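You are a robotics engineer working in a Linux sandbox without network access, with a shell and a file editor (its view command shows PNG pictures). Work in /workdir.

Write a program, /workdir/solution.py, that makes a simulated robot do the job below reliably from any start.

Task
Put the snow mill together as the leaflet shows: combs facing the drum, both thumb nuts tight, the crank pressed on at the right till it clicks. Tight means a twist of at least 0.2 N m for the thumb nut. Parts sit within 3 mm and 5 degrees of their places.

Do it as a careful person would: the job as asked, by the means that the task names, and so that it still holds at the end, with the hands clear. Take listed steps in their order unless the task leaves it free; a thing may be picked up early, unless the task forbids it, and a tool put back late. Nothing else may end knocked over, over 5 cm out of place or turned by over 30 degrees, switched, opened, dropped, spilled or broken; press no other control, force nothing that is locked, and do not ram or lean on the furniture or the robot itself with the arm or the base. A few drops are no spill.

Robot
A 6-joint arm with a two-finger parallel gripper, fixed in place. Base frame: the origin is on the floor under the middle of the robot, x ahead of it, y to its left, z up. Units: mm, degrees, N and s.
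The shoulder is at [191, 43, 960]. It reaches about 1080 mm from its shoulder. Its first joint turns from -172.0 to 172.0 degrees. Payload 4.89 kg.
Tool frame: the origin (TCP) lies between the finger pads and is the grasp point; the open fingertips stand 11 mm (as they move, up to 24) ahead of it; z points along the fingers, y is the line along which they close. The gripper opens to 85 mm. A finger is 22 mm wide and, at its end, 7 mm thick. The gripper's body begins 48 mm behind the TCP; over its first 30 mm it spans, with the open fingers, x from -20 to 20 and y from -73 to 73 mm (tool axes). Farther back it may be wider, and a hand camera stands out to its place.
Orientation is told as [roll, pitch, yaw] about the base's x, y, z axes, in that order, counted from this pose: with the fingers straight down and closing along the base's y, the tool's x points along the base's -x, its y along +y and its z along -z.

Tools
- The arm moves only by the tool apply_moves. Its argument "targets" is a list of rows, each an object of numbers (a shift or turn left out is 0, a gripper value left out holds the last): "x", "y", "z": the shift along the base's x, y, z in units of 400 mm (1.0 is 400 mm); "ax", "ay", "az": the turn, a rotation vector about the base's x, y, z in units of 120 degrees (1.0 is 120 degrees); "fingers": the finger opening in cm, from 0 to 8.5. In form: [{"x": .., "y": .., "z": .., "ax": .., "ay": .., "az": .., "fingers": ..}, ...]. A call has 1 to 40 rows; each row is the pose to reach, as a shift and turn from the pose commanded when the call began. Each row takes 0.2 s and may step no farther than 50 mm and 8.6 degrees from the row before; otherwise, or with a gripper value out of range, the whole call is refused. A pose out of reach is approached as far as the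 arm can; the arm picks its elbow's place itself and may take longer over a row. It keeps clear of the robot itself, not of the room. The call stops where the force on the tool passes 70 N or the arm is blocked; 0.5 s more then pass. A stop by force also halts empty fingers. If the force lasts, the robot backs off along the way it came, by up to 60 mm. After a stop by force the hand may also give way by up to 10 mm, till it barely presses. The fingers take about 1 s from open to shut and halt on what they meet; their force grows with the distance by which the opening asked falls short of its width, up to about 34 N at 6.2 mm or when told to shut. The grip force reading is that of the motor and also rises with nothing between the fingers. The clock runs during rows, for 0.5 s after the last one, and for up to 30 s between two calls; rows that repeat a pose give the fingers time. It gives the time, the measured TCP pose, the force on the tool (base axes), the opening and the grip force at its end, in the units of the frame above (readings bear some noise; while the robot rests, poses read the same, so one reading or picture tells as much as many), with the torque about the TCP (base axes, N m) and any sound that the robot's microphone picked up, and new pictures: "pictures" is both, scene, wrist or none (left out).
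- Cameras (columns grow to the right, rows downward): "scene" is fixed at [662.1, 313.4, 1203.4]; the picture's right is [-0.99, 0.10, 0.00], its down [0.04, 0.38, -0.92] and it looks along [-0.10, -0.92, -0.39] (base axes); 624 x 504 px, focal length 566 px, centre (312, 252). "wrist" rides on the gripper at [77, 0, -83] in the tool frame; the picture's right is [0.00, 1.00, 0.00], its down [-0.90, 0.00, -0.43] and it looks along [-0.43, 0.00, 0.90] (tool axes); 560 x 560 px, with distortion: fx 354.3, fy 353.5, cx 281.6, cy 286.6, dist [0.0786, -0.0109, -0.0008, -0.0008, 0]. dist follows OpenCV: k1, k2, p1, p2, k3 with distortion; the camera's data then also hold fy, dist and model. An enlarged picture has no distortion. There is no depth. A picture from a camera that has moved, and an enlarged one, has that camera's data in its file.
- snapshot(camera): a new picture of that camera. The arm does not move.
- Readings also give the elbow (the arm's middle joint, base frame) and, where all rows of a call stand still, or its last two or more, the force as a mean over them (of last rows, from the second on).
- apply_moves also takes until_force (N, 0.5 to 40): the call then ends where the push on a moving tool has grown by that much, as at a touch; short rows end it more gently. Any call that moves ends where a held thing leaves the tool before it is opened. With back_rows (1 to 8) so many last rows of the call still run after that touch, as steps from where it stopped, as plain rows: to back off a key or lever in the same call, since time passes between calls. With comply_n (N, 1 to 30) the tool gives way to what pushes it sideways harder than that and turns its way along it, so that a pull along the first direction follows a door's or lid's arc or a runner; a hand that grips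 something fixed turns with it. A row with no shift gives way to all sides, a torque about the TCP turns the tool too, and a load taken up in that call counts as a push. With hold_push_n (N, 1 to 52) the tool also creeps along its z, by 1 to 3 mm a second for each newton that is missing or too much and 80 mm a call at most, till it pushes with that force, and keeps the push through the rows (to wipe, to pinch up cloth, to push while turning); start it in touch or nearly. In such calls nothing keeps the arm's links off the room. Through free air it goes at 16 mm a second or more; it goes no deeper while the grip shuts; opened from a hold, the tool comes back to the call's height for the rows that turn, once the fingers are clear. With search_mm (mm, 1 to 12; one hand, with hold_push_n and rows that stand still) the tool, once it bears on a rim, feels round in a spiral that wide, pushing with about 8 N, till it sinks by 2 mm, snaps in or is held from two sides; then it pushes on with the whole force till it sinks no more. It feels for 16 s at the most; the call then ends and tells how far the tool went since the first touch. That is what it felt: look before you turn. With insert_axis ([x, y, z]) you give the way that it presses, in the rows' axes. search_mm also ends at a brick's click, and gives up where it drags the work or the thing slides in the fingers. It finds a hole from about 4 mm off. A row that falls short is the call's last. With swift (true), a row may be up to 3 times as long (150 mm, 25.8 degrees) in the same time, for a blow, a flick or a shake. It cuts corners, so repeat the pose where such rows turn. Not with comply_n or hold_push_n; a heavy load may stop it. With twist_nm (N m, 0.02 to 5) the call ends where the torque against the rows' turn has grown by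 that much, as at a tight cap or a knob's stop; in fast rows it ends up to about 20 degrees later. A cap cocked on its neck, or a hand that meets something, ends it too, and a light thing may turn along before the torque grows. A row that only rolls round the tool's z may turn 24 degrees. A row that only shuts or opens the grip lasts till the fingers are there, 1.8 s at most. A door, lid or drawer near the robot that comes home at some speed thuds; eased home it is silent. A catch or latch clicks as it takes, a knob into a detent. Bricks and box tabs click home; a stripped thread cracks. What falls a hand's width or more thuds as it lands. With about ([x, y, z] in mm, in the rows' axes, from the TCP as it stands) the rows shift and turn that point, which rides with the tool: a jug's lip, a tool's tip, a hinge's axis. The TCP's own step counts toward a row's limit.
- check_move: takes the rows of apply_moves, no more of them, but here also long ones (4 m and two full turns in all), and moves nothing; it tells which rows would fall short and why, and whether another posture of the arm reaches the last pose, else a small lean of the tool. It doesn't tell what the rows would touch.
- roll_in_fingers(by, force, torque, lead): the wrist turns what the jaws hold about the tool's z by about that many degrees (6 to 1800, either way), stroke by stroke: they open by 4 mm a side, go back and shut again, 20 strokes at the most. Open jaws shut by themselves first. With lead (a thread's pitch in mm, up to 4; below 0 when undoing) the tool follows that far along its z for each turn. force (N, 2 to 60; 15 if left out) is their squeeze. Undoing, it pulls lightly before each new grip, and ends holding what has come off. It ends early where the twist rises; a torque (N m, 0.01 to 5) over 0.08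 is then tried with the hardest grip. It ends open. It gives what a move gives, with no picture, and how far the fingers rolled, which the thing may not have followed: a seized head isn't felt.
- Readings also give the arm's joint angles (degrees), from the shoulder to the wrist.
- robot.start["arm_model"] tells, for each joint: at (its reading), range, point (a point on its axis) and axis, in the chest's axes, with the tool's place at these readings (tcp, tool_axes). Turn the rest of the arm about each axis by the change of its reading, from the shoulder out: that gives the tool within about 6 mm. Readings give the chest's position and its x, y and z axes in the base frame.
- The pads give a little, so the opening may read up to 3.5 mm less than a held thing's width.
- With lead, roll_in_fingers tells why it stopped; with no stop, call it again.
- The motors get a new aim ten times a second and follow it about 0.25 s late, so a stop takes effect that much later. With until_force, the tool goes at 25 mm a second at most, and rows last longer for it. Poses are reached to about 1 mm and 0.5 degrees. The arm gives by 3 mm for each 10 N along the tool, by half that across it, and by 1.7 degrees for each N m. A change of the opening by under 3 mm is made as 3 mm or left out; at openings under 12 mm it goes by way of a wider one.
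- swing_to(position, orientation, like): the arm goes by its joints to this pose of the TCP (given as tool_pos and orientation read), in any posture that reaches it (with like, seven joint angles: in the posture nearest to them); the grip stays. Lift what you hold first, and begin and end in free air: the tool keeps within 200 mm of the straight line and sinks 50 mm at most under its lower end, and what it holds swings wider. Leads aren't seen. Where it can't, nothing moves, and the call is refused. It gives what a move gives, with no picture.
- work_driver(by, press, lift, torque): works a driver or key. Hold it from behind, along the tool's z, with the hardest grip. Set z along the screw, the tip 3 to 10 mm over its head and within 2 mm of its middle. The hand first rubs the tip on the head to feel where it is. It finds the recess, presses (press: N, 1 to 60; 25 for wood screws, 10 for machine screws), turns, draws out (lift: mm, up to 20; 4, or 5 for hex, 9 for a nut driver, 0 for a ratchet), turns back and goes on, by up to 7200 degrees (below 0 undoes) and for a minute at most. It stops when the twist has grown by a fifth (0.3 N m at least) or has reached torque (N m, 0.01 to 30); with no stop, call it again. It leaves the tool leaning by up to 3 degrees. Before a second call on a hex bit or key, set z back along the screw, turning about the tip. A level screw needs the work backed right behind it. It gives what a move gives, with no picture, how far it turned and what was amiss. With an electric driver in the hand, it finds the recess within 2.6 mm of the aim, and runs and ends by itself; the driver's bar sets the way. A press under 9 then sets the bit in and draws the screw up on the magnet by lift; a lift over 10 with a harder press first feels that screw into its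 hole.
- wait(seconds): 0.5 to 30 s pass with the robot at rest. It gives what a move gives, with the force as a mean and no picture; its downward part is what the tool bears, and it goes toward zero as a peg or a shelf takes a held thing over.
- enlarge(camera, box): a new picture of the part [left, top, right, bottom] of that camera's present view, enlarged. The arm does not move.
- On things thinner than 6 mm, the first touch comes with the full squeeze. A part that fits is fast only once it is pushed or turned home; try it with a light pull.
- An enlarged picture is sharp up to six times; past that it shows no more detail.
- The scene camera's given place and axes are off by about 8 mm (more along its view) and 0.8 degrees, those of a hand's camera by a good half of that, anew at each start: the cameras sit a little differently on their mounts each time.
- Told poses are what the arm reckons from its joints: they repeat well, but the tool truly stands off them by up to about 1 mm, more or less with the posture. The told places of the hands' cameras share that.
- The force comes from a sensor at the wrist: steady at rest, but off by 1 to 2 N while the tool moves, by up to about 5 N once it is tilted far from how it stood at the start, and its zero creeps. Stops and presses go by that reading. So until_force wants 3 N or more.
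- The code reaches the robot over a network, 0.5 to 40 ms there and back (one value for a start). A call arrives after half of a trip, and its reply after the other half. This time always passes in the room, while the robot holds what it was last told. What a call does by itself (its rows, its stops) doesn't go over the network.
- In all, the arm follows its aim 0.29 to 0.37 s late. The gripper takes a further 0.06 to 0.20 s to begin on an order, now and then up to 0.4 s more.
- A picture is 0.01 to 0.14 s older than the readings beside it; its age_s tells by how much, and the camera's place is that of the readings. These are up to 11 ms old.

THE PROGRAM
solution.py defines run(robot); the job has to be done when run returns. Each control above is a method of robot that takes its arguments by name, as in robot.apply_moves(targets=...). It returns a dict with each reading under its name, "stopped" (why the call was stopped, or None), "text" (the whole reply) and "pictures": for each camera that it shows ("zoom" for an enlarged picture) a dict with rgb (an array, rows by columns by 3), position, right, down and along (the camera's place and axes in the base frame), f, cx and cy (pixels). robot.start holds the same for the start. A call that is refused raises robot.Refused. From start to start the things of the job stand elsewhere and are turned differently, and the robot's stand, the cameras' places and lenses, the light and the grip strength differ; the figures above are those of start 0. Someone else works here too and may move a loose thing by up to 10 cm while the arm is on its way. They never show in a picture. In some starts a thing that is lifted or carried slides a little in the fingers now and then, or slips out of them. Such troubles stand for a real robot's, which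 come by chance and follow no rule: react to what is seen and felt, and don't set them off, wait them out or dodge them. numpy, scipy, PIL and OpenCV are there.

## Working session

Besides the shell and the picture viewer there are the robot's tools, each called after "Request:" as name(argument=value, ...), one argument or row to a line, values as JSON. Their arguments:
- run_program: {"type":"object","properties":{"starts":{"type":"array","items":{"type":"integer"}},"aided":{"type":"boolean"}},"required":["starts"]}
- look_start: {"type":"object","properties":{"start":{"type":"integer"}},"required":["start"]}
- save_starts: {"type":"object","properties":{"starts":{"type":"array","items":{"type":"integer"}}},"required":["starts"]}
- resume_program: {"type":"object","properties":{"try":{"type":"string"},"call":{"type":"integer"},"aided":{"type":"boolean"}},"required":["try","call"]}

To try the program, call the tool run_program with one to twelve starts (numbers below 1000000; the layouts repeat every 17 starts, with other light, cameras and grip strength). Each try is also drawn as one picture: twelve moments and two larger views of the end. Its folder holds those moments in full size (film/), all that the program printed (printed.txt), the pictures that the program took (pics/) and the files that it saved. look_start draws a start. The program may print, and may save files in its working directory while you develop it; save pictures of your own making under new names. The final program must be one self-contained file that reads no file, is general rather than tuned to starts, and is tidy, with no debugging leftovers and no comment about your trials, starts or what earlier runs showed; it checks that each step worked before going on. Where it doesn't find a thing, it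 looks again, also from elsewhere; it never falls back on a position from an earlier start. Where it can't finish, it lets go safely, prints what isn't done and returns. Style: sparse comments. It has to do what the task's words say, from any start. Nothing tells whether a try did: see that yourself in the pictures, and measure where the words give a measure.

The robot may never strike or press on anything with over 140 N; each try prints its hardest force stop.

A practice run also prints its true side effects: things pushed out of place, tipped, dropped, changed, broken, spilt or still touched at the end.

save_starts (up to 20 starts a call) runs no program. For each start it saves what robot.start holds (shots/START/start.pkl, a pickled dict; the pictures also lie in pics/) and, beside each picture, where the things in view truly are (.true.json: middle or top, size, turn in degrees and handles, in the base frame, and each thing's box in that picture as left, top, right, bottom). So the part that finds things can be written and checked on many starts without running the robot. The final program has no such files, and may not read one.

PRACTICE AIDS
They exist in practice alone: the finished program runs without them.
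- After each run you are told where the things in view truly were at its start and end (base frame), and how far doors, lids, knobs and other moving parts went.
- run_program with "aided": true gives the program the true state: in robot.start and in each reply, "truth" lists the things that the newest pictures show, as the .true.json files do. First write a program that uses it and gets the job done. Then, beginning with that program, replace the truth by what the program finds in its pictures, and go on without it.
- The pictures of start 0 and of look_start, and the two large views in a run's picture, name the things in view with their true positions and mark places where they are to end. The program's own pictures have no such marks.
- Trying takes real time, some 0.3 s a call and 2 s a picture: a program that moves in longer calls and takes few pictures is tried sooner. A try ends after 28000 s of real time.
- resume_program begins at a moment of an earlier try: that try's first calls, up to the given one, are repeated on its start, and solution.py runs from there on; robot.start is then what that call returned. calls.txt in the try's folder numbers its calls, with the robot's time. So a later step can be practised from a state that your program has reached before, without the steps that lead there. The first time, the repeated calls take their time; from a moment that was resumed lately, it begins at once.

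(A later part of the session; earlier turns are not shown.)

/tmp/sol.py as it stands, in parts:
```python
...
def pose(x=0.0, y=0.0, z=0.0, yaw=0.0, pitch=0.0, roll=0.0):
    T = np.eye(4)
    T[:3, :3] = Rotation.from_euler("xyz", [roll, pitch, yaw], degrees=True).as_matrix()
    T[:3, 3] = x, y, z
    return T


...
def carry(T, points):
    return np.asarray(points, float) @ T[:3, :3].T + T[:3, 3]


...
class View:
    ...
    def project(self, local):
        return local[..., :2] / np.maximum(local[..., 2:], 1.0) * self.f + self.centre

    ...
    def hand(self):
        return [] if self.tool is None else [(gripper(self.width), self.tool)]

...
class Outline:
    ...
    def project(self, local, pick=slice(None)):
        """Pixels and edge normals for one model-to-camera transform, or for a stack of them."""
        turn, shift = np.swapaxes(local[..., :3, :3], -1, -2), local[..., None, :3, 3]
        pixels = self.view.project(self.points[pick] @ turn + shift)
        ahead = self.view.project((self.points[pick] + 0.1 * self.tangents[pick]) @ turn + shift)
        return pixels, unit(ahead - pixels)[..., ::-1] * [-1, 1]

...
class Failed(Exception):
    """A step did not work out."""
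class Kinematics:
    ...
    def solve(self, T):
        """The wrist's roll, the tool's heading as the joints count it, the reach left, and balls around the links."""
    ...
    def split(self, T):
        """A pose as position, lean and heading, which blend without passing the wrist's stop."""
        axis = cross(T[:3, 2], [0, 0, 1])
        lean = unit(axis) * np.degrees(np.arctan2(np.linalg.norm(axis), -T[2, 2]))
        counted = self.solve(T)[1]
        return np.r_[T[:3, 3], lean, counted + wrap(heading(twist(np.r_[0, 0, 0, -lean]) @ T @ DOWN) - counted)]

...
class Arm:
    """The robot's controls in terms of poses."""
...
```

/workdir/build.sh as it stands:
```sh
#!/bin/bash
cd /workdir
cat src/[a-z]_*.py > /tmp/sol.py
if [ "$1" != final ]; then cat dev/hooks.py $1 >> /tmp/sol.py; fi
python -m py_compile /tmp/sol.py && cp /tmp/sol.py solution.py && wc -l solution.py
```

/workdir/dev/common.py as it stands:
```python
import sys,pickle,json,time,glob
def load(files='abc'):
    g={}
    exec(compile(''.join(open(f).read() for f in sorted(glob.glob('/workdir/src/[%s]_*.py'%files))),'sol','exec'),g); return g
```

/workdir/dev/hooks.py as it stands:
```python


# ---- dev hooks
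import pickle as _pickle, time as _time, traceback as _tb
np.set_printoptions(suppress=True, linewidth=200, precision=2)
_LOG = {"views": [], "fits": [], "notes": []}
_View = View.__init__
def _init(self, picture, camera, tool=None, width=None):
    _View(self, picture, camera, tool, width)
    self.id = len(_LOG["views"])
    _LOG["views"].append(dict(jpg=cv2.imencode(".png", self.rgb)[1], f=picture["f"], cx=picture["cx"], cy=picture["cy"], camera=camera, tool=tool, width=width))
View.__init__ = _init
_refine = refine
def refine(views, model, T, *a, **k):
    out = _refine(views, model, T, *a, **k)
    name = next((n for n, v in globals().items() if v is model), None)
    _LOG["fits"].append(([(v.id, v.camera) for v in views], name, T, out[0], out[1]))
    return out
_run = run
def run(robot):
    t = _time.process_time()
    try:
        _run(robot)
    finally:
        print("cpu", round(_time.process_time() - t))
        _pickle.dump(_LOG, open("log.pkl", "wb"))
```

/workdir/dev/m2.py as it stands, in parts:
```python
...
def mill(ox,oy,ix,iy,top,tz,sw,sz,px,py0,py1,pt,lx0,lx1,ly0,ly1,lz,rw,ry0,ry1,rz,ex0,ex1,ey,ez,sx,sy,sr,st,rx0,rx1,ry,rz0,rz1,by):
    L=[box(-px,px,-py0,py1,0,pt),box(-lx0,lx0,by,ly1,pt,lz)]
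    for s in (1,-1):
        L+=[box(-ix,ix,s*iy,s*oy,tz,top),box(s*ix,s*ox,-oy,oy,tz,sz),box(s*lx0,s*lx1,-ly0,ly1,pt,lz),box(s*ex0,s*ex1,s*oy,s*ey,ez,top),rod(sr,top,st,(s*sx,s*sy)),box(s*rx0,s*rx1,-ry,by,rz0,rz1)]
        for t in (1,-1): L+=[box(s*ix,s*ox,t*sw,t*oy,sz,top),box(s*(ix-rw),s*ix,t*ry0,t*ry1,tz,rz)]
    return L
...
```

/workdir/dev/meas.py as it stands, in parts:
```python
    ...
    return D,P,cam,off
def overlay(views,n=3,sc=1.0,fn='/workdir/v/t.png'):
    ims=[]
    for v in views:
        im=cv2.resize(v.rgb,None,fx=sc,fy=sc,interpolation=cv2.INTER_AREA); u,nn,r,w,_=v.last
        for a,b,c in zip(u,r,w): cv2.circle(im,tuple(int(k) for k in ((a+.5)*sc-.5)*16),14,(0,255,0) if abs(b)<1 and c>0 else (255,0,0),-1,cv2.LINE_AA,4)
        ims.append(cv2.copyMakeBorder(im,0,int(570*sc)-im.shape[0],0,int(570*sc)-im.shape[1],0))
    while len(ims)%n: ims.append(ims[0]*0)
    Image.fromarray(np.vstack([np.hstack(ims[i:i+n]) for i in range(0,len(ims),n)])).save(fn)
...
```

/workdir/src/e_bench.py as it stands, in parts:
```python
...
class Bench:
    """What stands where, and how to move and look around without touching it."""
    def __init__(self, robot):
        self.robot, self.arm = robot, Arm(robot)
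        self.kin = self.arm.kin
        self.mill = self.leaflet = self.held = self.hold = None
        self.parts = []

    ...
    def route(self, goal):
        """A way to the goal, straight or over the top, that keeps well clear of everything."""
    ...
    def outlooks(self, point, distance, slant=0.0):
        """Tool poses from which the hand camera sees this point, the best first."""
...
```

Request:
run_program(
  starts=[0,2,3,6,7,9,12,13,15],
)

```text
start 0: the program ran to its end; ended at 66 s after 51 calls; force stops 0; side effects: none; picture: runs/009_start0/film.png
truly, at the start (base frame, mm): snow screen middle [646.0, -267.0, 751.0], turned -97.0 degrees; snow drawer middle [756.0, -569.0, 766.0], turned -155.0 degrees; brass bearing middle [670.0, -425.0, 748.0], turned -57.0 degrees; bearing keeper middle [739.0, -391.0, 750.0], turned 155.0 degrees; steel comb middle [457.0, -439.0, 770.0], turned 162.0 degrees; brass bearing middle [676.0, -683.0, 748.0], turned 47.0 degrees; bearing keeper middle [837.0, -455.0, 750.0], turned 129.0 degrees; steel comb middle [359.0, -514.0, 770.0], turned 154.0 degrees; toothed drum middle [255.0, -593.0, 773.0], turned 123.0 degrees; mill hopper middle [502.0, -763.0, 765.0], turned -126.0 degrees; hopper lid middle [327.0, -705.0, 756.0], turned -121.0 degrees; thumb nut middle [569.0, -450.0, 749.0], turned -160.0 degrees; thumb nut middle [446.0, -519.0, 749.0], turned 1.0 degrees; mill crank middle [422.0, -620.0, 751.0], turned -125.0 degrees; drum rest middle [262.0, -587.0, 757.0], turned -147.0 degrees
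truly, at the end (base frame, mm): snow screen middle [646.0, -267.0, 751.0], turned -97.0 degrees; snow drawer middle [756.0, -569.0, 766.0], turned -155.0 degrees; brass bearing middle [670.0, -425.0, 748.0], turned -57.0 degrees; bearing keeper middle [739.0, -391.0, 750.0], turned 155.0 degrees; steel comb middle [457.0, -439.0, 770.0], turned 162.0 degrees; brass bearing middle [676.0, -683.0, 748.0], turned 47.0 degrees; bearing keeper middle [837.0, -455.0, 750.0], turned 129.0 degrees; steel comb middle [359.0, -514.0, 770.0], turned 154.0 degrees; toothed drum middle [255.0, -593.0, 773.0], turned 123.0 degrees; mill hopper middle [502.0, -763.0, 765.0], turned -126.0 degrees; hopper lid middle [327.0, -705.0, 756.0], turned -121.0 degrees; thumb nut middle [569.0, -450.0, 749.0], turned -160.0 degrees; thumb nut middle [446.0, -519.0, 749.0], turned 1.0 degrees; mill crank middle [422.0, -620.0, 751.0], turned -125.0 degrees; drum rest middle [262.0, -587.0, 757.0], turned -147.0 degrees
ROUGH [ 586.51 -576.4   743.61   -0.07    0.11 -135.25]
LEAFLET 0.9383247826099667 [ -9.14 197.91   0.75   0.52  -0.24  -2.2 ]
ABOVE [ 586.22 -577.4   741.82    0.06    0.12 -134.99]
LEAFLET 0.8227886459506251 [  0.   214.01  -0.78   0.43  -0.65  -3.85]
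cpu 4

start 2: the program ran to its end; ended at 65 s after 51 calls; force stops 0; side effects: none; picture: runs/009_start2/film.png
truly, at the start (base frame, mm): snow screen middle [556.0, -205.0, 751.0], turned -46.0 degrees; snow drawer middle [684.0, -353.0, 766.0], turned 18.0 degrees; brass bearing middle [298.0, -414.0, 748.0], turned 21.0 degrees; bearing keeper middle [603.0, -425.0, 750.0], turned -49.0 degrees; steel comb middle [445.0, -351.0, 770.0], turned -31.0 degrees; brass bearing middle [631.0, -239.0, 748.0], turned 152.0 degrees; bearing keeper middle [494.0, -291.0, 750.0], turned -47.0 degrees; steel comb middle [357.0, -375.0, 770.0], turned -11.0 degrees; toothed drum middle [129.0, -581.0, 773.0], turned 129.0 degrees; mill hopper middle [367.0, -799.0, 765.0], turned -61.0 degrees; hopper lid middle [252.0, -697.0, 756.0], turned -138.0 degrees; thumb nut middle [417.0, -424.0, 749.0], turned 77.0 degrees; thumb nut middle [372.0, -488.0, 749.0], turned -3.0 degrees; mill crank middle [358.0, -614.0, 751.0], turned -132.0 degrees; turntable platter middle [785.0, -191.0, 756.0], turned 45.0 degrees
truly, at the end (base frame, mm): snow screen middle [556.0, -205.0, 751.0], turned -46.0 degrees; snow drawer middle [684.0, -353.0, 766.0], turned 18.0 degrees; brass bearing middle [298.0, -414.0, 748.0], turned 21.0 degrees; bearing keeper middle [603.0, -425.0, 750.0], turned -49.0 degrees; steel comb middle [445.0, -351.0, 770.0], turned -31.0 degrees; brass bearing middle [631.0, -239.0, 748.0], turned 152.0 degrees; bearing keeper middle [494.0, -291.0, 750.0], turned -47.0 degrees; steel comb middle [357.0, -375.0, 770.0], turned -11.0 degrees; toothed drum middle [129.0, -581.0, 773.0], turned 129.0 degrees; mill hopper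 middle [367.0, -799.0, 765.0], turned -61.0 degrees; hopper lid middle [252.0, -697.0, 756.0], turned -138.0 degrees; thumb nut middle [417.0, -424.0, 749.0], turned 77.0 degrees; thumb nut middle [372.0, -488.0, 749.0], turned -3.0 degrees; mill crank middle [358.0, -614.0, 751.0], turned -132.0 degrees; drum rest middle [135.0, -574.0, 757.0], turned -141.0 degrees
ROUGH [ 510.34 -556.51  741.62    0.09   -0.01 -135.27]
LEAFLET 0.8497066582718505 [-103.69  140.5    -0.91    0.39   -0.3    -5.79]
ABOVE [ 489.79 -539.73  730.85    0.15    0.02 -135.24]
LEAFLET 0.7307731057844866 [-132.82  206.93    0.52   -0.22    0.29   -3.8 ]
cpu 4

start 3: the program ran to its end; ended at 65 s after 51 calls; force stops 0; side effects: none; picture: runs/009_start3/film.png
truly, at the start (base frame, mm): snow screen middle [586.0, -295.0, 751.0], turned -153.0 degrees; snow drawer middle [655.0, -488.0, 766.0], turned -76.0 degrees; brass bearing middle [779.0, -539.0, 748.0], turned -148.0 degrees; bearing keeper middle [515.0, -365.0, 750.0], turned 54.0 degrees; steel comb middle [380.0, -428.0, 770.0], turned -122.0 degrees; brass bearing middle [466.0, -307.0, 748.0], turned -112.0 degrees; bearing keeper middle [644.0, -646.0, 750.0], turned -159.0 degrees; steel comb middle [302.0, -491.0, 770.0], turned -179.0 degrees; toothed drum middle [200.0, -570.0, 773.0], turned 133.0 degrees; mill hopper middle [419.0, -773.0, 765.0], turned 118.0 degrees; hopper lid middle [239.0, -699.0, 756.0], turned -130.0 degrees; thumb nut middle [526.0, -434.0, 749.0], turned 69.0 degrees; thumb nut middle [464.0, -398.0, 749.0], turned 175.0 degrees; mill crank middle [350.0, -624.0, 751.0], turned -131.0 degrees; drum rest middle [206.0, -563.0, 757.0], turned -137.0 degrees
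truly, at the end (base frame, mm): snow screen middle [586.0, -295.0, 751.0], turned -153.0 degrees; snow drawer middle [655.0, -488.0, 766.0], turned -76.0 degrees; brass bearing middle [779.0, -539.0, 748.0], turned -148.0 degrees; bearing keeper middle [515.0, -365.0, 750.0], turned 54.0 degrees; steel comb middle [380.0, -428.0, 770.0], turned -122.0 degrees; brass bearing middle [466.0, -307.0, 748.0], turned -112.0 degrees; bearing keeper middle [644.0, -646.0, 750.0], turned -159.0 degrees; steel comb middle [302.0, -491.0, 770.0], turned -179.0 degrees; toothed drum middle [200.0, -570.0, 773.0], turned 133.0 degrees; mill hopper middle [419.0, -773.0, 765.0], turned 118.0 degrees; hopper lid middle [239.0, -699.0, 756.0], turned -130.0 degrees; thumb nut middle [526.0, -434.0, 749.0], turned 69.0 degrees; thumb nut middle [464.0, -398.0, 749.0], turned 175.0 degrees; mill crank middle [350.0, -624.0, 751.0], turned -131.0 degrees; drum rest middle [206.0, -563.0, 757.0], turned -137.0 degrees
ROUGH [ 523.12 -572.86  733.11   -0.04    0.07 -135.03]
LEAFLET 0.8266895814757647 [-45.74 205.86  -4.01   0.76  -0.82  -2.25]
ABOVE [ 524.73 -579.35  736.59    0.12   -0.07 -134.72]
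LEAFLET 0.7463958390345744 [-47.75 201.06  -8.48   0.73  -0.67  -2.75]
cpu 4

start 6: the program ran to its end; ended at 66 s after 51 calls; force stops 0; side effects: none; picture: runs/009_start6/film.png
truly, at the start (base frame, mm): snow screen middle [689.0, -215.0, 751.0], turned 110.0 degrees; snow drawer middle [846.0, -313.0, 766.0], turned 24.0 degrees; brass bearing middle [380.0, -316.0, 748.0], turned -39.0 degrees; bearing keeper middle [510.0, -537.0, 750.0], turned -17.0 degrees; steel comb middle [539.0, -163.0, 770.0], turned 145.0 degrees; brass bearing middle [668.0, -573.0, 748.0], turned 174.0 degrees; bearing keeper middle [779.0, -417.0, 750.0], turned -51.0 degrees; steel comb middle [475.0, -312.0, 770.0], turned -53.0 degrees; toothed drum middle [269.0, -449.0, 773.0], turned 126.0 degrees; mill hopper middle [450.0, -673.0, 765.0], turned 26.0 degrees; hopper lid middle [323.0, -529.0, 756.0], turned -134.0 degrees; thumb nut middle [550.0, -264.0, 749.0], turned -41.0 degrees; thumb nut middle [456.0, -392.0, 749.0], turned 49.0 degrees; mill crank middle [409.0, -452.0, 751.0], turned -129.0 degrees; drum rest middle [276.0, -443.0, 757.0], turned -144.0 degrees
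truly, at the end (base frame, mm): snow screen middle [689.0, -215.0, 751.0], turned 110.0 degrees; snow drawer middle [846.0, -313.0, 766.0], turned 24.0 degrees; brass bearing middle [380.0, -316.0, 748.0], turned -39.0 degrees; bearing keeper middle [510.0, -537.0, 750.0], turned -17.0 degrees; steel comb middle [539.0, -163.0, 770.0], turned 145.0 degrees; brass bearing middle [668.0, -573.0, 748.0], turned 174.0 degrees; bearing keeper middle [779.0, -417.0, 750.0], turned -51.0 degrees; steel comb middle [475.0, -312.0, 770.0], turned -53.0 degrees; toothed drum middle [269.0, -449.0, 773.0], turned 126.0 degrees; mill hopper middle [450.0, -673.0, 765.0], turned 26.0 degrees; hopper lid middle [323.0, -529.0, 756.0], turned -134.0 degrees; thumb nut middle [550.0, -264.0, 749.0], turned -41.0 degrees; thumb nut middle [456.0, -392.0, 749.0], turned 49.0 degrees; mill crank middle [409.0, -452.0, 751.0], turned -129.0 degrees; drum rest middle [276.0, -443.0, 757.0], turned -144.0 degrees
ROUGH [ 588.85 -440.2   723.39   -0.06    0.2  -134.78]
LEAFLET 0.9910771102465458 [  4.14 209.06  -5.33   0.14  -0.15  -1.72]
ABOVE [ 588.05 -435.6   743.91    0.05   -0.02 -135.1 ]
LEAFLET 0.6210009196952982 [ -1.43 212.23  -0.54   0.1    0.29  -0.07]
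cpu 4

start 7: the program ran to its end; ended at 69 s after 51 calls; force stops 0; side effects: none; picture: runs/009_start7/film.png
truly, at the start (base frame, mm): snow screen middle [587.0, -331.0, 751.0], turned -30.0 degrees; snow drawer middle [656.0, -587.0, 766.0], turned -57.0 degrees; brass bearing middle [272.0, -580.0, 748.0], turned 6.0 degrees; bearing keeper middle [335.0, -512.0, 750.0], turned 90.0 degrees; steel comb middle [517.0, -466.0, 770.0], turned 150.0 degrees; brass bearing middle [602.0, -488.0, 748.0], turned 129.0 degrees; bearing keeper middle [702.0, -440.0, 750.0], turned 101.0 degrees; steel comb middle [367.0, -559.0, 770.0], turned -132.0 degrees; toothed drum middle [212.0, -676.0, 773.0], turned 143.0 degrees; mill hopper middle [494.0, -832.0, 765.0], turned 149.0 degrees; hopper lid middle [292.0, -807.0, 756.0], turned -118.0 degrees; thumb nut middle [446.0, -498.0, 749.0], turned -117.0 degrees; thumb nut middle [394.0, -609.0, 749.0], turned 23.0 degrees; mill crank middle [345.0, -699.0, 751.0], turned -139.0 degrees; speed knob middle [813.0, -71.0, 750.0], turned 45.0 degrees
truly, at the end (base frame, mm): snow screen middle [587.0, -331.0, 751.0], turned -30.0 degrees; snow drawer middle [656.0, -587.0, 766.0], turned -57.0 degrees; brass bearing middle [272.0, -580.0, 748.0], turned 6.0 degrees; bearing keeper middle [335.0, -512.0, 750.0], turned 90.0 degrees; steel comb middle [517.0, -466.0, 770.0], turned 150.0 degrees; brass bearing middle [602.0, -488.0, 748.0], turned 129.0 degrees; bearing keeper middle [702.0, -440.0, 750.0], turned 101.0 degrees; steel comb middle [367.0, -559.0, 770.0], turned -132.0 degrees; toothed drum middle [212.0, -676.0, 773.0], turned 143.0 degrees; mill hopper middle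 [494.0, -832.0, 765.0], turned 149.0 degrees; hopper lid middle [292.0, -807.0, 756.0], turned -118.0 degrees; thumb nut middle [446.0, -498.0, 749.0], turned -117.0 degrees; thumb nut middle [394.0, -609.0, 749.0], turned 23.0 degrees; mill crank middle [345.0, -699.0, 751.0], turned -139.0 degrees; drum rest middle [217.0, -668.0, 757.0], turned -127.0 degrees
ROUGH [ 522.45 -649.59  742.99    0.08    0.01 -134.96]
LEAFLET 0.8448295925196119 [-76.97 217.62  -0.6    0.11   0.05   2.88]
ABOVE [ 518.6  -647.94  736.48    0.14    0.03 -134.37]
LEAFLET 0.8138338811828867 [-84.65 234.15   2.65  -0.15   0.4    3.16]
cpu 4

start 9: the program crashed; ended at 5 s after 5 calls; force stops 0; side effects: none; picture: runs/009_start9/film.png
truly, at the start (base frame, mm): snow screen middle [346.0, -304.0, 751.0], turned 2.0 degrees; snow drawer middle [439.0, -409.0, 766.0], turned -36.0 degrees; brass bearing middle [308.0, -426.0, 748.0], turned 70.0 degrees; bearing keeper middle [449.0, -592.0, 750.0], turned 42.0 degrees; steel comb middle [213.0, -377.0, 770.0], turned -161.0 degrees; brass bearing middle [360.0, -462.0, 748.0], turned 6.0 degrees; bearing keeper middle [378.0, -647.0, 750.0], turned 124.0 degrees; steel comb middle [115.0, -471.0, 770.0], turned 118.0 degrees; toothed drum middle [38.0, -555.0, 773.0], turned 134.0 degrees; mill hopper middle [226.0, -788.0, 765.0], turned -131.0 degrees; hopper lid middle [48.0, -713.0, 756.0], turned -117.0 degrees; thumb nut middle [200.0, -503.0, 749.0], turned 50.0 degrees; thumb nut middle [164.0, -648.0, 749.0], turned -126.0 degrees; mill crank middle [114.0, -585.0, 751.0], turned -133.0 degrees
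truly, at the end (base frame, mm): snow screen middle [346.0, -304.0, 751.0], turned 2.0 degrees; snow drawer middle [439.0, -409.0, 766.0], turned -36.0 degrees; brass bearing middle [308.0, -426.0, 748.0], turned 70.0 degrees; bearing keeper middle [449.0, -592.0, 750.0], turned 42.0 degrees; steel comb middle [213.0, -377.0, 770.0], turned -161.0 degrees; brass bearing middle [360.0, -462.0, 748.0], turned 6.0 degrees; bearing keeper middle [378.0, -647.0, 750.0], turned 124.0 degrees; steel comb middle [115.0, -471.0, 770.0], turned 118.0 degrees; toothed drum middle [38.0, -555.0, 773.0], turned 134.0 degrees; mill hopper middle [226.0, -788.0, 765.0], turned -131.0 degrees; hopper lid middle [48.0, -713.0, 756.0], turned -117.0 degrees; thumb nut middle [200.0, -503.0, 749.0], turned 50.0 degrees; thumb nut middle [164.0, -648.0, 749.0], turned -126.0 degrees; mill crank middle [114.0, -585.0, 751.0], turned -133.0 degrees
ROUGH [ 308.32 -580.56  725.99    0.14    0.01 -134.75]
LEAFLET 0.8015208276904601 [-85.67 176.58  -6.87   0.59  -0.22  -5.69]
cpu 1
Traceback (most recent call last):
  File "solution.py", line 843, in run
    _run(robot)
    ~~~~^^^^^^^
  File "solution.py", line 817, in run
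    b.find_mill()
    ~~~~~~~~~~~^^
  File "solution.py", line 793, in find_mill
    self.mill = self.spot_mill(view)
                ~~~~~~~~~~~~~~^^^^^^
  File "solution.py", line 762, in spot_mill
    patches = cv2.morphologyEx(np.uint8(teal(view.rgb)), cv2.MORPH_OPEN, np.ones((5, 5)))
                                             ^^^^^^^^
AttributeError: 'NoneType' object has no attribute 'rgb'

start 12: the program ran to its end; ended at 71 s after 51 calls; force stops 0; side effects: none; picture: runs/009_start12/film.png
truly, at the start (base frame, mm): snow screen middle [809.0, -345.0, 751.0], turned 44.0 degrees; snow drawer middle [913.0, -446.0, 766.0], turned -134.0 degrees; brass bearing middle [861.0, -297.0, 748.0], turned 44.0 degrees; bearing keeper middle [821.0, -541.0, 750.0], turned 11.0 degrees; steel comb middle [562.0, -376.0, 770.0], turned 12.0 degrees; brass bearing middle [777.0, -434.0, 748.0], turned 37.0 degrees; bearing keeper middle [735.0, -476.0, 750.0], turned -128.0 degrees; steel comb middle [505.0, -499.0, 770.0], turned 125.0 degrees; toothed drum middle [350.0, -562.0, 773.0], turned 137.0 degrees; mill hopper middle [576.0, -744.0, 765.0], turned 33.0 degrees; hopper lid middle [362.0, -692.0, 756.0], turned -123.0 degrees; thumb nut middle [641.0, -424.0, 749.0], turned -85.0 degrees; thumb nut middle [580.0, -461.0, 749.0], turned -129.0 degrees; mill crank middle [465.0, -586.0, 751.0], turned -128.0 degrees
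truly, at the end (base frame, mm): snow screen middle [809.0, -345.0, 751.0], turned 44.0 degrees; snow drawer middle [913.0, -446.0, 766.0], turned -134.0 degrees; brass bearing middle [861.0, -297.0, 748.0], turned 44.0 degrees; bearing keeper middle [821.0, -541.0, 750.0], turned 11.0 degrees; steel comb middle [562.0, -376.0, 770.0], turned 12.0 degrees; brass bearing middle [777.0, -434.0, 748.0], turned 37.0 degrees; bearing keeper middle [735.0, -476.0, 750.0], turned -128.0 degrees; steel comb middle [505.0, -499.0, 770.0], turned 125.0 degrees; toothed drum middle [350.0, -562.0, 773.0], turned 137.0 degrees; mill hopper middle [576.0, -744.0, 765.0], turned 33.0 degrees; hopper lid middle [362.0, -692.0, 756.0], turned -123.0 degrees; thumb nut middle [641.0, -424.0, 749.0], turned -85.0 degrees; thumb nut middle [580.0, -461.0, 749.0], turned -129.0 degrees; mill crank middle [465.0, -586.0, 751.0], turned -128.0 degrees; drum rest middle [355.0, -554.0, 757.0], turned -133.0 degrees
ROUGH [ 670.51 -566.44  725.68    0.17    0.07 -135.02]
LEAFLET 0.843251738163142 [ 23.33 205.29  -5.18  -0.07   0.34  -3.16]
ABOVE [ 661.39 -578.25  740.53    0.19    0.04 -134.95]
LEAFLET 0.5060239666101346 [  1.04 199.3   -2.94   0.3   -0.09  -1.7 ]
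cpu 4

start 13: the program ran to its end; ended at 67 s after 51 calls; force stops 0; side effects: none; picture: runs/009_start13/film.png
truly, at the start (base frame, mm): snow screen middle [575.0, -222.0, 751.0], turned -51.0 degrees; snow drawer middle [777.0, -376.0, 766.0], turned -50.0 degrees; brass bearing middle [643.0, -383.0, 748.0], turned 139.0 degrees; bearing keeper middle [543.0, -316.0, 750.0], turned -144.0 degrees; steel comb middle [514.0, -355.0, 770.0], turned 132.0 degrees; brass bearing middle [591.0, -360.0, 748.0], turned -31.0 degrees; bearing keeper middle [385.0, -428.0, 750.0], turned -158.0 degrees; steel comb middle [441.0, -368.0, 770.0], turned 133.0 degrees; toothed drum middle [219.0, -577.0, 773.0], turned 127.0 degrees; mill hopper middle [443.0, -713.0, 765.0], turned 140.0 degrees; hopper lid middle [269.0, -657.0, 756.0], turned -130.0 degrees; thumb nut middle [649.0, -443.0, 749.0], turned -130.0 degrees; thumb nut middle [438.0, -451.0, 749.0], turned -46.0 degrees; mill crank middle [382.0, -579.0, 751.0], turned -117.0 degrees
truly, at the end (base frame, mm): snow screen middle [575.0, -222.0, 751.0], turned -51.0 degrees; snow drawer middle [777.0, -376.0, 766.0], turned -50.0 degrees; brass bearing middle [643.0, -383.0, 748.0], turned 139.0 degrees; bearing keeper middle [543.0, -316.0, 750.0], turned -144.0 degrees; steel comb middle [514.0, -355.0, 770.0], turned 132.0 degrees; brass bearing middle [591.0, -360.0, 748.0], turned -31.0 degrees; bearing keeper middle [385.0, -428.0, 750.0], turned -158.0 degrees; steel comb middle [441.0, -368.0, 770.0], turned 133.0 degrees; toothed drum middle [219.0, -577.0, 773.0], turned 127.0 degrees; mill hopper middle [443.0, -713.0, 765.0], turned 140.0 degrees; hopper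 lid middle [269.0, -657.0, 756.0], turned -130.0 degrees; thumb nut middle [649.0, -443.0, 749.0], turned -130.0 degrees; thumb nut middle [438.0, -451.0, 749.0], turned -46.0 degrees; mill crank middle [382.0, -579.0, 751.0], turned -117.0 degrees; drum rest middle [226.0, -571.0, 757.0], turned -143.0 degrees
ROUGH [ 586.86 -534.57  738.81    0.07    0.02 -135.25]
LEAFLET 0.7775704168025168 [-105.85  149.31    0.15    0.1    -0.01    5.33]
ABOVE [ 550.8  -540.4   739.53   -0.16    0.14 -134.57]
LEAFLET 0.6846844328073665 [-134.18  172.11   -1.41    0.05   -0.01    4.83]
cpu 4

start 15: the program ran to its end; ended at 69 s after 51 calls; force stops 0; side effects: none; picture: runs/009_start15/film.png
truly, at the start (base frame, mm): snow screen middle [626.0, -652.0, 751.0], turned -75.0 degrees; snow drawer middle [493.0, -840.0, 766.0], turned -122.0 degrees; brass bearing middle [483.0, -709.0, 748.0], turned -115.0 degrees; bearing keeper middle [543.0, -570.0, 750.0], turned 125.0 degrees; steel comb middle [521.0, -456.0, 770.0], turned -42.0 degrees; brass bearing middle [533.0, -736.0, 748.0], turned -136.0 degrees; bearing keeper middle [235.0, -636.0, 750.0], turned -145.0 degrees; steel comb middle [445.0, -397.0, 770.0], turned -91.0 degrees; toothed drum middle [346.0, -284.0, 773.0], turned 46.0 degrees; mill hopper middle [179.0, -482.0, 765.0], turned 51.0 degrees; hopper lid middle [213.0, -327.0, 756.0], turned 151.0 degrees; thumb nut middle [490.0, -517.0, 749.0], turned -164.0 degrees; thumb nut middle [427.0, -488.0, 749.0], turned 55.0 degrees; mill crank middle [300.0, -413.0, 751.0], turned 140.0 degrees; drum rest middle [353.0, -289.0, 757.0], turned 136.0 degrees
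truly, at the end (base frame, mm): snow screen middle [626.0, -652.0, 751.0], turned -75.0 degrees; snow drawer middle [493.0, -840.0, 766.0], turned -122.0 degrees; brass bearing middle [483.0, -709.0, 748.0], turned -115.0 degrees; bearing keeper middle [543.0, -570.0, 750.0], turned 125.0 degrees; steel comb middle [521.0, -456.0, 770.0], turned -42.0 degrees; brass bearing middle [533.0, -736.0, 748.0], turned -136.0 degrees; bearing keeper middle [235.0, -636.0, 750.0], turned -145.0 degrees; steel comb middle [445.0, -397.0, 770.0], turned -91.0 degrees; toothed drum middle [346.0, -284.0, 773.0], turned 46.0 degrees; mill hopper middle [179.0, -482.0, 765.0], turned 51.0 degrees; hopper lid middle [213.0, -327.0, 756.0], turned 151.0 degrees; thumb nut middle [490.0, -517.0, 749.0], turned -164.0 degrees; thumb nut middle [427.0, -488.0, 749.0], turned 55.0 degrees; mill crank middle [300.0, -413.0, 751.0], turned 140.0 degrees; drum rest middle [353.0, -289.0, 757.0], turned 136.0 degrees; leaflet middle [115.0, -728.0, 873.0], turned 139.0 degrees
ROUGH [ 346.03 -600.19  741.1     0.03    0.11  134.92]
LEAFLET 0.9151792655126925 [ 64.97 171.66  -0.47   0.66   0.63   6.  ]
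ABOVE [ 343.18 -590.85  742.87   -0.17   -0.08  135.11]
LEAFLET 0.8240269318895298 [ 63.89 162.39   3.34  -0.16  -0.05   3.46]
cpu 4
```

```bash
cd /workdir; cat runs/009_start9/calls.txt; cat >> dev/common.py <<'E'
import numpy as np, cv2
np.set_printoptions(suppress=True,linewidth=190,precision=2)
def rundir(k):
    return sorted(glob.glob(f'/workdir/runs/*{k}'))[-1]
def views(g,k):
    L=pickle.load(open(rundir(k)+'/log.pkl','rb'))
    class Lazy(dict):
        def __missing__(s,i):
            v=L['views'][i]; s[i]=g['View'](dict(rgb=cv2.imdecode(v['jpg'],1),f=v['f'],cx=v['cx'],cy=v['cy']),v['camera'],v['tool'],v['width']); s[i].id=i; return s[i]
    return Lazy(),L
def overlay(g,v,things,scale=1.0,gain=True,text=''):
    im=v.rgb.astype(np.float32)
    if gain: im=255*(im/max(60,np.percentile(im,99.5))).clip(0,1)**.75
    im=cv2.resize(np.uint8(im),None,fx=scale,fy=scale,interpolation=cv2.INTER_CUBIC if scale>1 else cv2.INTER_AREA)
    for k,(m,T,*c) in enumerate(things):
        o=g['Outline'](v,m,T,hand=m not in [x[0] for x in v.hand()])
        if len(o.points):
            for p in (o.project(g['inv'](v.camera)@T)[0]+.5)*scale: im[int(p[1]),int(p[0])]=c[0] if c else (255,0,255)
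    cv2.putText(im,text,(4,14),0,.45,(255,255,0)); return im
def sheet(ims,n,out='/workdir/v/t.png'):
    h=max(i.shape[0] for i in ims); w=max(i.shape[1] for i in ims); S=np.zeros((h*((len(ims)+n-1)//n),w*n,3),np.uint8)
    for k,i in enumerate(ims): S[k//n*h:k//n*h+i.shape[0],k%n*w:k%n*w+i.shape[1]]=i
    cv2.imwrite(out,S[...,::-1])
E
cd dev; python - <<'E'
from common import *
g=load('abcde'); globals().update(g)
V,L=views(g,'009_start13')
sheet([overlay(g,V[i],[],.7,text=str(i)) for i in range(1,17)],4)
class R: 
    start=pickle.load(open('/workdir/shots/9/start.pkl','rb'))
b=Bench(R); V,L=views(g,'009_start9'); b.mill=pose(308,-580,726,-134.75); b.leaflet=b.mill@pose(-85,176)
for T in itertools.islice(b.outlooks(carry(b.mill,[0,0,60]),330),2):
    print(b.kin.split(b.arm.tool),b.kin.split(T)); p=b.route(T); print([ (b.kin.split(t),np.round(b.kin.solve(t)[:3])) for t in p])
E
```

```text
1 0.0 s snapshot
2 2.0 s apply_moves
3 2.8 s apply_moves
4 3.7 s apply_moves
5 4.6 s apply_moves
[-207.  -747.8 1148.2    0.    -0.     0.     0. ] [ 341.77 -580.   1007.94    0.     25.5    -0.      0.  ]
[(array([-171.21, -736.86, 1139.05,    0.  ,    1.66,   -0.  ,    0.  ]), array([-117.,    0.,   36.])), (array([-135.42, -725.91, 1129.9 ,    0.  ,    3.33,   -0.  ,    0.  ]), array([-114.,    0.,   61.])), (array([ -99.63, -714.97, 1120.76,    0.  ,    4.99,   -0.  ,    0.  ]), array([-112.,    0.,   83.])), (array([ -63.84, -704.03, 1111.61,    0.  ,    6.65,   -0.  ,    0.  ]), array([-109.,    0.,  104.])), (array([ -28.05, -693.08, 1102.46,    0.  ,    8.32,   -0.  ,    0.  ]), array([-106.,    0.,  123.])), (array([   7.73, -682.14, 1093.31,    0.  ,    9.98,   -0.  ,    0.  ]), array([-102.,    0.,  139.])), (array([  43.52, -671.2 , 1084.17,    0.  ,   11.64,   -0.  ,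    0.  ]), array([-99.,   0., 153.])), (array([  79.31, -660.25, 1075.02,    0.  ,   13.3 ,   -0.  ,    0.  ]), array([-95.,   0., 165.])), (array([ 115.1 , -649.31, 1065.87,    0.  ,   14.97,   -0.  ,    0.  ]), array([-92.,   0., 174.])), (array([ 150.89, -638.37, 1056.72,    0.  ,   16.63,   -0.  ,    0.  ]), array([-88.,  -0., 180.])), (array([ 186.68, -627.42, 1047.58,    0.  ,   18.29,   -0.  ,    0.  ]), array([-84.,  -0., 184.])), (array([ 222.47, -616.48, 1038.43,    0.  ,   19.96,   -0.  ,    0.  ]), array([-79.,  -1., 185.])), (array([ 258.26, -605.53, 1029.28,    0.  ,   21.62,   -0.  ,    0.  ]), array([-75.,  -1., 182.])), (array([ 294.05, -594.59, 1020.13,    0.  ,   23.28,   -0.  ,    0.  ]), array([-71.,  -1., 177.])), (array([ 329.84, -583.65, 1010.99,    0.  ,   24.95,   -0.  ,    0.  ]), array([-67.,  -2., 169.])), (array([ 341.77, -580.  , 1007.94,    0.  ,   25.5 ,   -0.  ,    0.  ]), array([-65.,  -2., 166.]))]
[-207.  -747.8 1148.2    0.    -0.     0.     0. ] [ 340.62 -588.74 1007.94    6.6    24.63   -0.    -15.  ]
[(array([-171.29, -737.43, 1139.05,    0.43,    1.61,   -0.  ,   -0.98]), array([-116.,   -1.,   34.])), (array([-135.57, -727.05, 1129.9 ,    0.86,    3.21,   -0.  ,   -1.96]), array([-112.,   -2.,   56.])), (array([ -99.86, -716.68, 1120.76,    1.29,    4.82,   -0.  ,   -2.93]), array([-109.,   -3.,   76.])), (array([ -64.14, -706.31, 1111.61,    1.72,    6.43,   -0.  ,   -3.91]), array([-105.,   -4.,   94.])), (array([ -28.43, -695.93, 1102.46,    2.15,    8.03,   -0.  ,   -4.89]), array([-100.,   -5.,  110.])), (array([   7.28, -685.56, 1093.31,    2.58,    9.64,   -0.  ,   -5.87]), array([-96.,  -6., 125.])), (array([  43.  , -675.19, 1084.17,    3.01,   11.24,   -0.  ,   -6.85]), array([-92.,  -7., 136.])), (array([  78.71, -664.81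, 1075.02,    3.44,   12.85,   -0.  ,   -7.83]), array([-87.,  -8., 146.])), (array([ 114.43, -654.44, 1065.87,    3.87,   14.46,   -0.  ,   -8.8 ]), array([-82.,  -9., 153.])), (array([ 150.14, -644.06, 1056.72,    4.3 ,   16.06,   -0.  ,   -9.78]), array([-78., -10., 157.])), (array([ 185.86, -633.69, 1047.58,    4.73,   17.67,   -0.  ,  -10.76]), array([-73., -12., 158.])), (array([ 221.57, -623.32, 1038.43,    5.17,   19.28,   -0.  ,  -11.74]), array([-68., -13., 157.])), (array([ 257.28, -612.94, 1029.28,    5.6 ,   20.88,   -0.  ,  -12.72]), array([-63., -14., 154.])), (array([ 293.  , -602.57, 1020.13,    6.03,   22.49,   -0.  ,  -13.7 ]), array([-58., -16., 147.])), (array([ 328.71, -592.2 , 1010.99,    6.46,   24.1 ,   -0.  ,  -14.67]), array([-53., -17., 139.])), (array([ 340.62, -588.74, 1007.94,    6.6 ,   24.63,   -0.  ,  -15.  ]), array([-51., -18., 135.]))]
```

View /workdir/v/t.png

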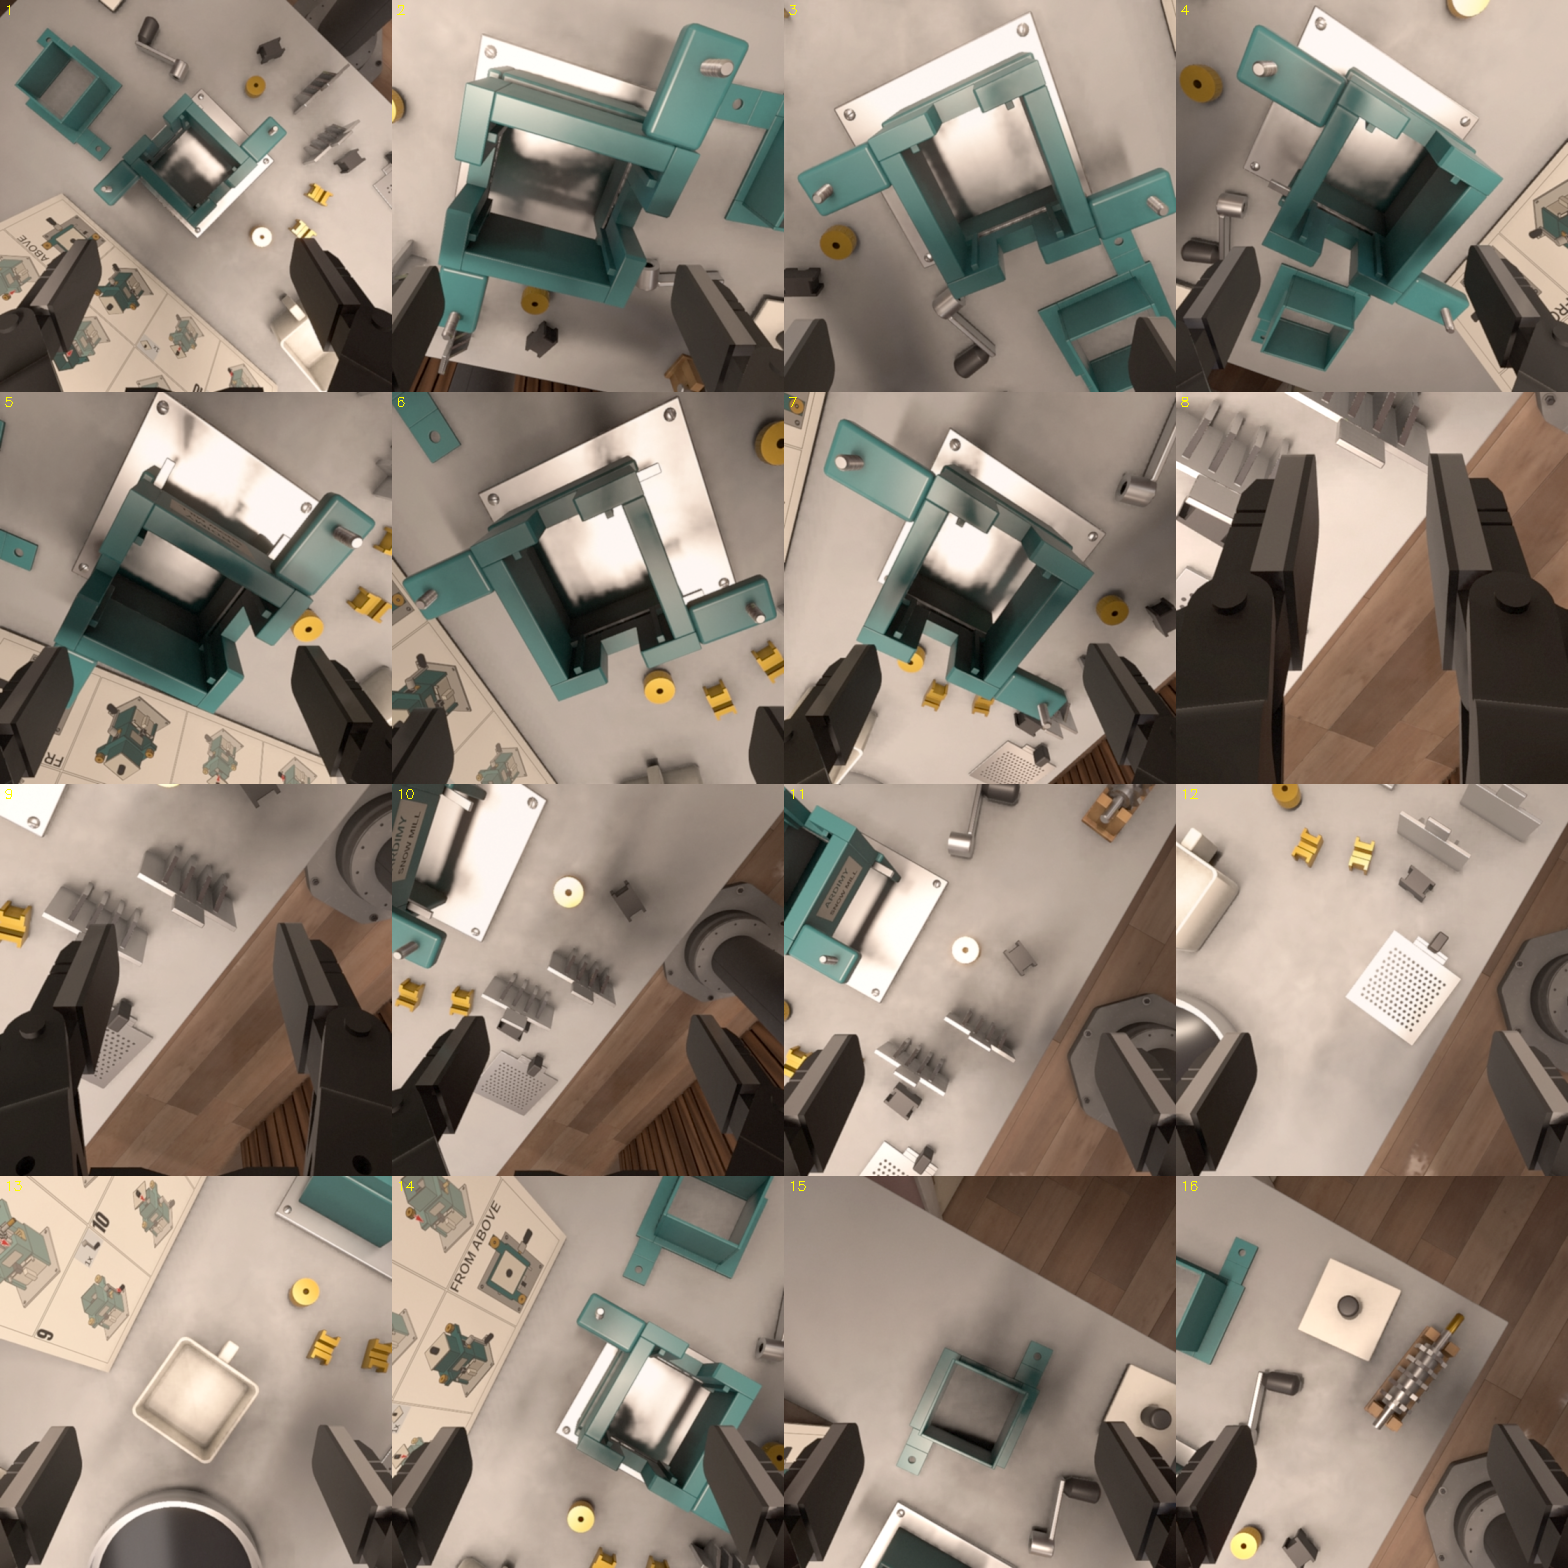

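```bash
cd /workdir; cat >> dev/hooks.py <<'E'
_fi = Failed.__init__
def _finit(self, *a):
    Exception.__init__(self, *a); print("   !", *a)
Failed.__init__ = _finit
_note = Arm.note
def _nnote(self, reply):
    t = reply.get("text", "")
    extra = {k: v for k, v in reply.items() if k not in ("text", "time_s", "tool_pos", "orientation", "force", "moment", "width", "grip_force", "joint angles", "elbow", "pictures", "mean force", "chest position", "chest axes", "arm_model", "truth") and v}
    if extra: print("   ~", reply["time_s"], extra)
    return _note(self, reply)
Arm.note = _nnote
E
./build.sh
```

```text
857 solution.py
```

Request:
run_program(
  starts=[9],
)

```text
start 9: the program crashed; ended at 5 s after 5 calls; force stops 0; side effects: none; picture: runs/010_start9/film.png
truly, at the start (base frame, mm): snow screen middle [346.0, -304.0, 751.0], turned 2.0 degrees; snow drawer middle [439.0, -409.0, 766.0], turned -36.0 degrees; brass bearing middle [308.0, -426.0, 748.0], turned 70.0 degrees; bearing keeper middle [449.0, -592.0, 750.0], turned 42.0 degrees; steel comb middle [213.0, -377.0, 770.0], turned -161.0 degrees; brass bearing middle [360.0, -462.0, 748.0], turned 6.0 degrees; bearing keeper middle [378.0, -647.0, 750.0], turned 124.0 degrees; steel comb middle [115.0, -471.0, 770.0], turned 118.0 degrees; toothed drum middle [38.0, -555.0, 773.0], turned 134.0 degrees; mill hopper middle [226.0, -788.0, 765.0], turned -131.0 degrees; hopper lid middle [48.0, -713.0, 756.0], turned -117.0 degrees; thumb nut middle [200.0, -503.0, 749.0], turned 50.0 degrees; thumb nut middle [164.0, -648.0, 749.0], turned -126.0 degrees; mill crank middle [114.0, -585.0, 751.0], turned -133.0 degrees
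truly, at the end (base frame, mm): snow screen middle [346.0, -304.0, 751.0], turned 2.0 degrees; snow drawer middle [439.0, -409.0, 766.0], turned -36.0 degrees; brass bearing middle [308.0, -426.0, 748.0], turned 70.0 degrees; bearing keeper middle [449.0, -592.0, 750.0], turned 42.0 degrees; steel comb middle [213.0, -377.0, 770.0], turned -161.0 degrees; brass bearing middle [360.0, -462.0, 748.0], turned 6.0 degrees; bearing keeper middle [378.0, -647.0, 750.0], turned 124.0 degrees; steel comb middle [115.0, -471.0, 770.0], turned 118.0 degrees; toothed drum middle [38.0, -555.0, 773.0], turned 134.0 degrees; mill hopper middle [226.0, -788.0, 765.0], turned -131.0 degrees; hopper lid middle [48.0, -713.0, 756.0], turned -117.0 degrees; thumb nut middle [200.0, -503.0, 749.0], turned 50.0 degrees; thumb nut middle [164.0, -648.0, 749.0], turned -126.0 degrees; mill crank middle [114.0, -585.0, 751.0], turned -133.0 degrees
ROUGH [ 308.32 -580.56  725.99    0.14    0.01 -134.75]
LEAFLET 0.8015208276904601 [-85.67 176.58  -6.87   0.59  -0.22  -5.69]
   ~ 2.1 {'out of reach, approached as far as the arm can': "row 1 (row 1: the arm would meet the robot's body; short by 8.0 mm and 0.0 degrees)", "joints allow a turn about the tool's z of": [290.0, -50.0]}
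   ! the arm stopped short: out of reach
   ~ 2.9 {'out of reach, approached as far as the arm can': "row 1 (row 1: the arm would meet the robot's body; short by 38.0 mm and 2.0 degrees)", "joints allow a turn about the tool's z of": [290.0, -50.0]}
   ! the arm stopped short: out of reach
   ~ 3.8 {'out of reach, approached as far as the arm can': "row 1 (row 1: the arm would meet the robot's body; short by 39.0 mm and 2.0 degrees)", "joints allow a turn about the tool's z of": [290.0, -50.0]}
   ! the arm stopped short: out of reach
   ~ 4.6 {'out of reach, approached as far as the arm can': "row 1 (row 1: the arm would meet the robot's body; short by 38.0 mm and 3.0 degrees)", "joints allow a turn about the tool's z of": [290.0, -50.0]}
   ! the arm stopped short: out of reach
cpu 1
Traceback (most recent call last):
  File "solution.py", line 843, in run
    _run(robot)
    ~~~~^^^^^^^
  File "solution.py", line 817, in run
    b.find_mill()
    ~~~~~~~~~~~^^
  File "solution.py", line 793, in find_mill
    self.mill = self.spot_mill(view)
                ~~~~~~~~~~~~~~^^^^^^
  File "solution.py", line 762, in spot_mill
    patches = cv2.morphologyEx(np.uint8(teal(view.rgb)), cv2.MORPH_OPEN, np.ones((5, 5)))
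                                             ^^^^^^^^
AttributeError: 'NoneType' object has no attribute 'rgb'
```

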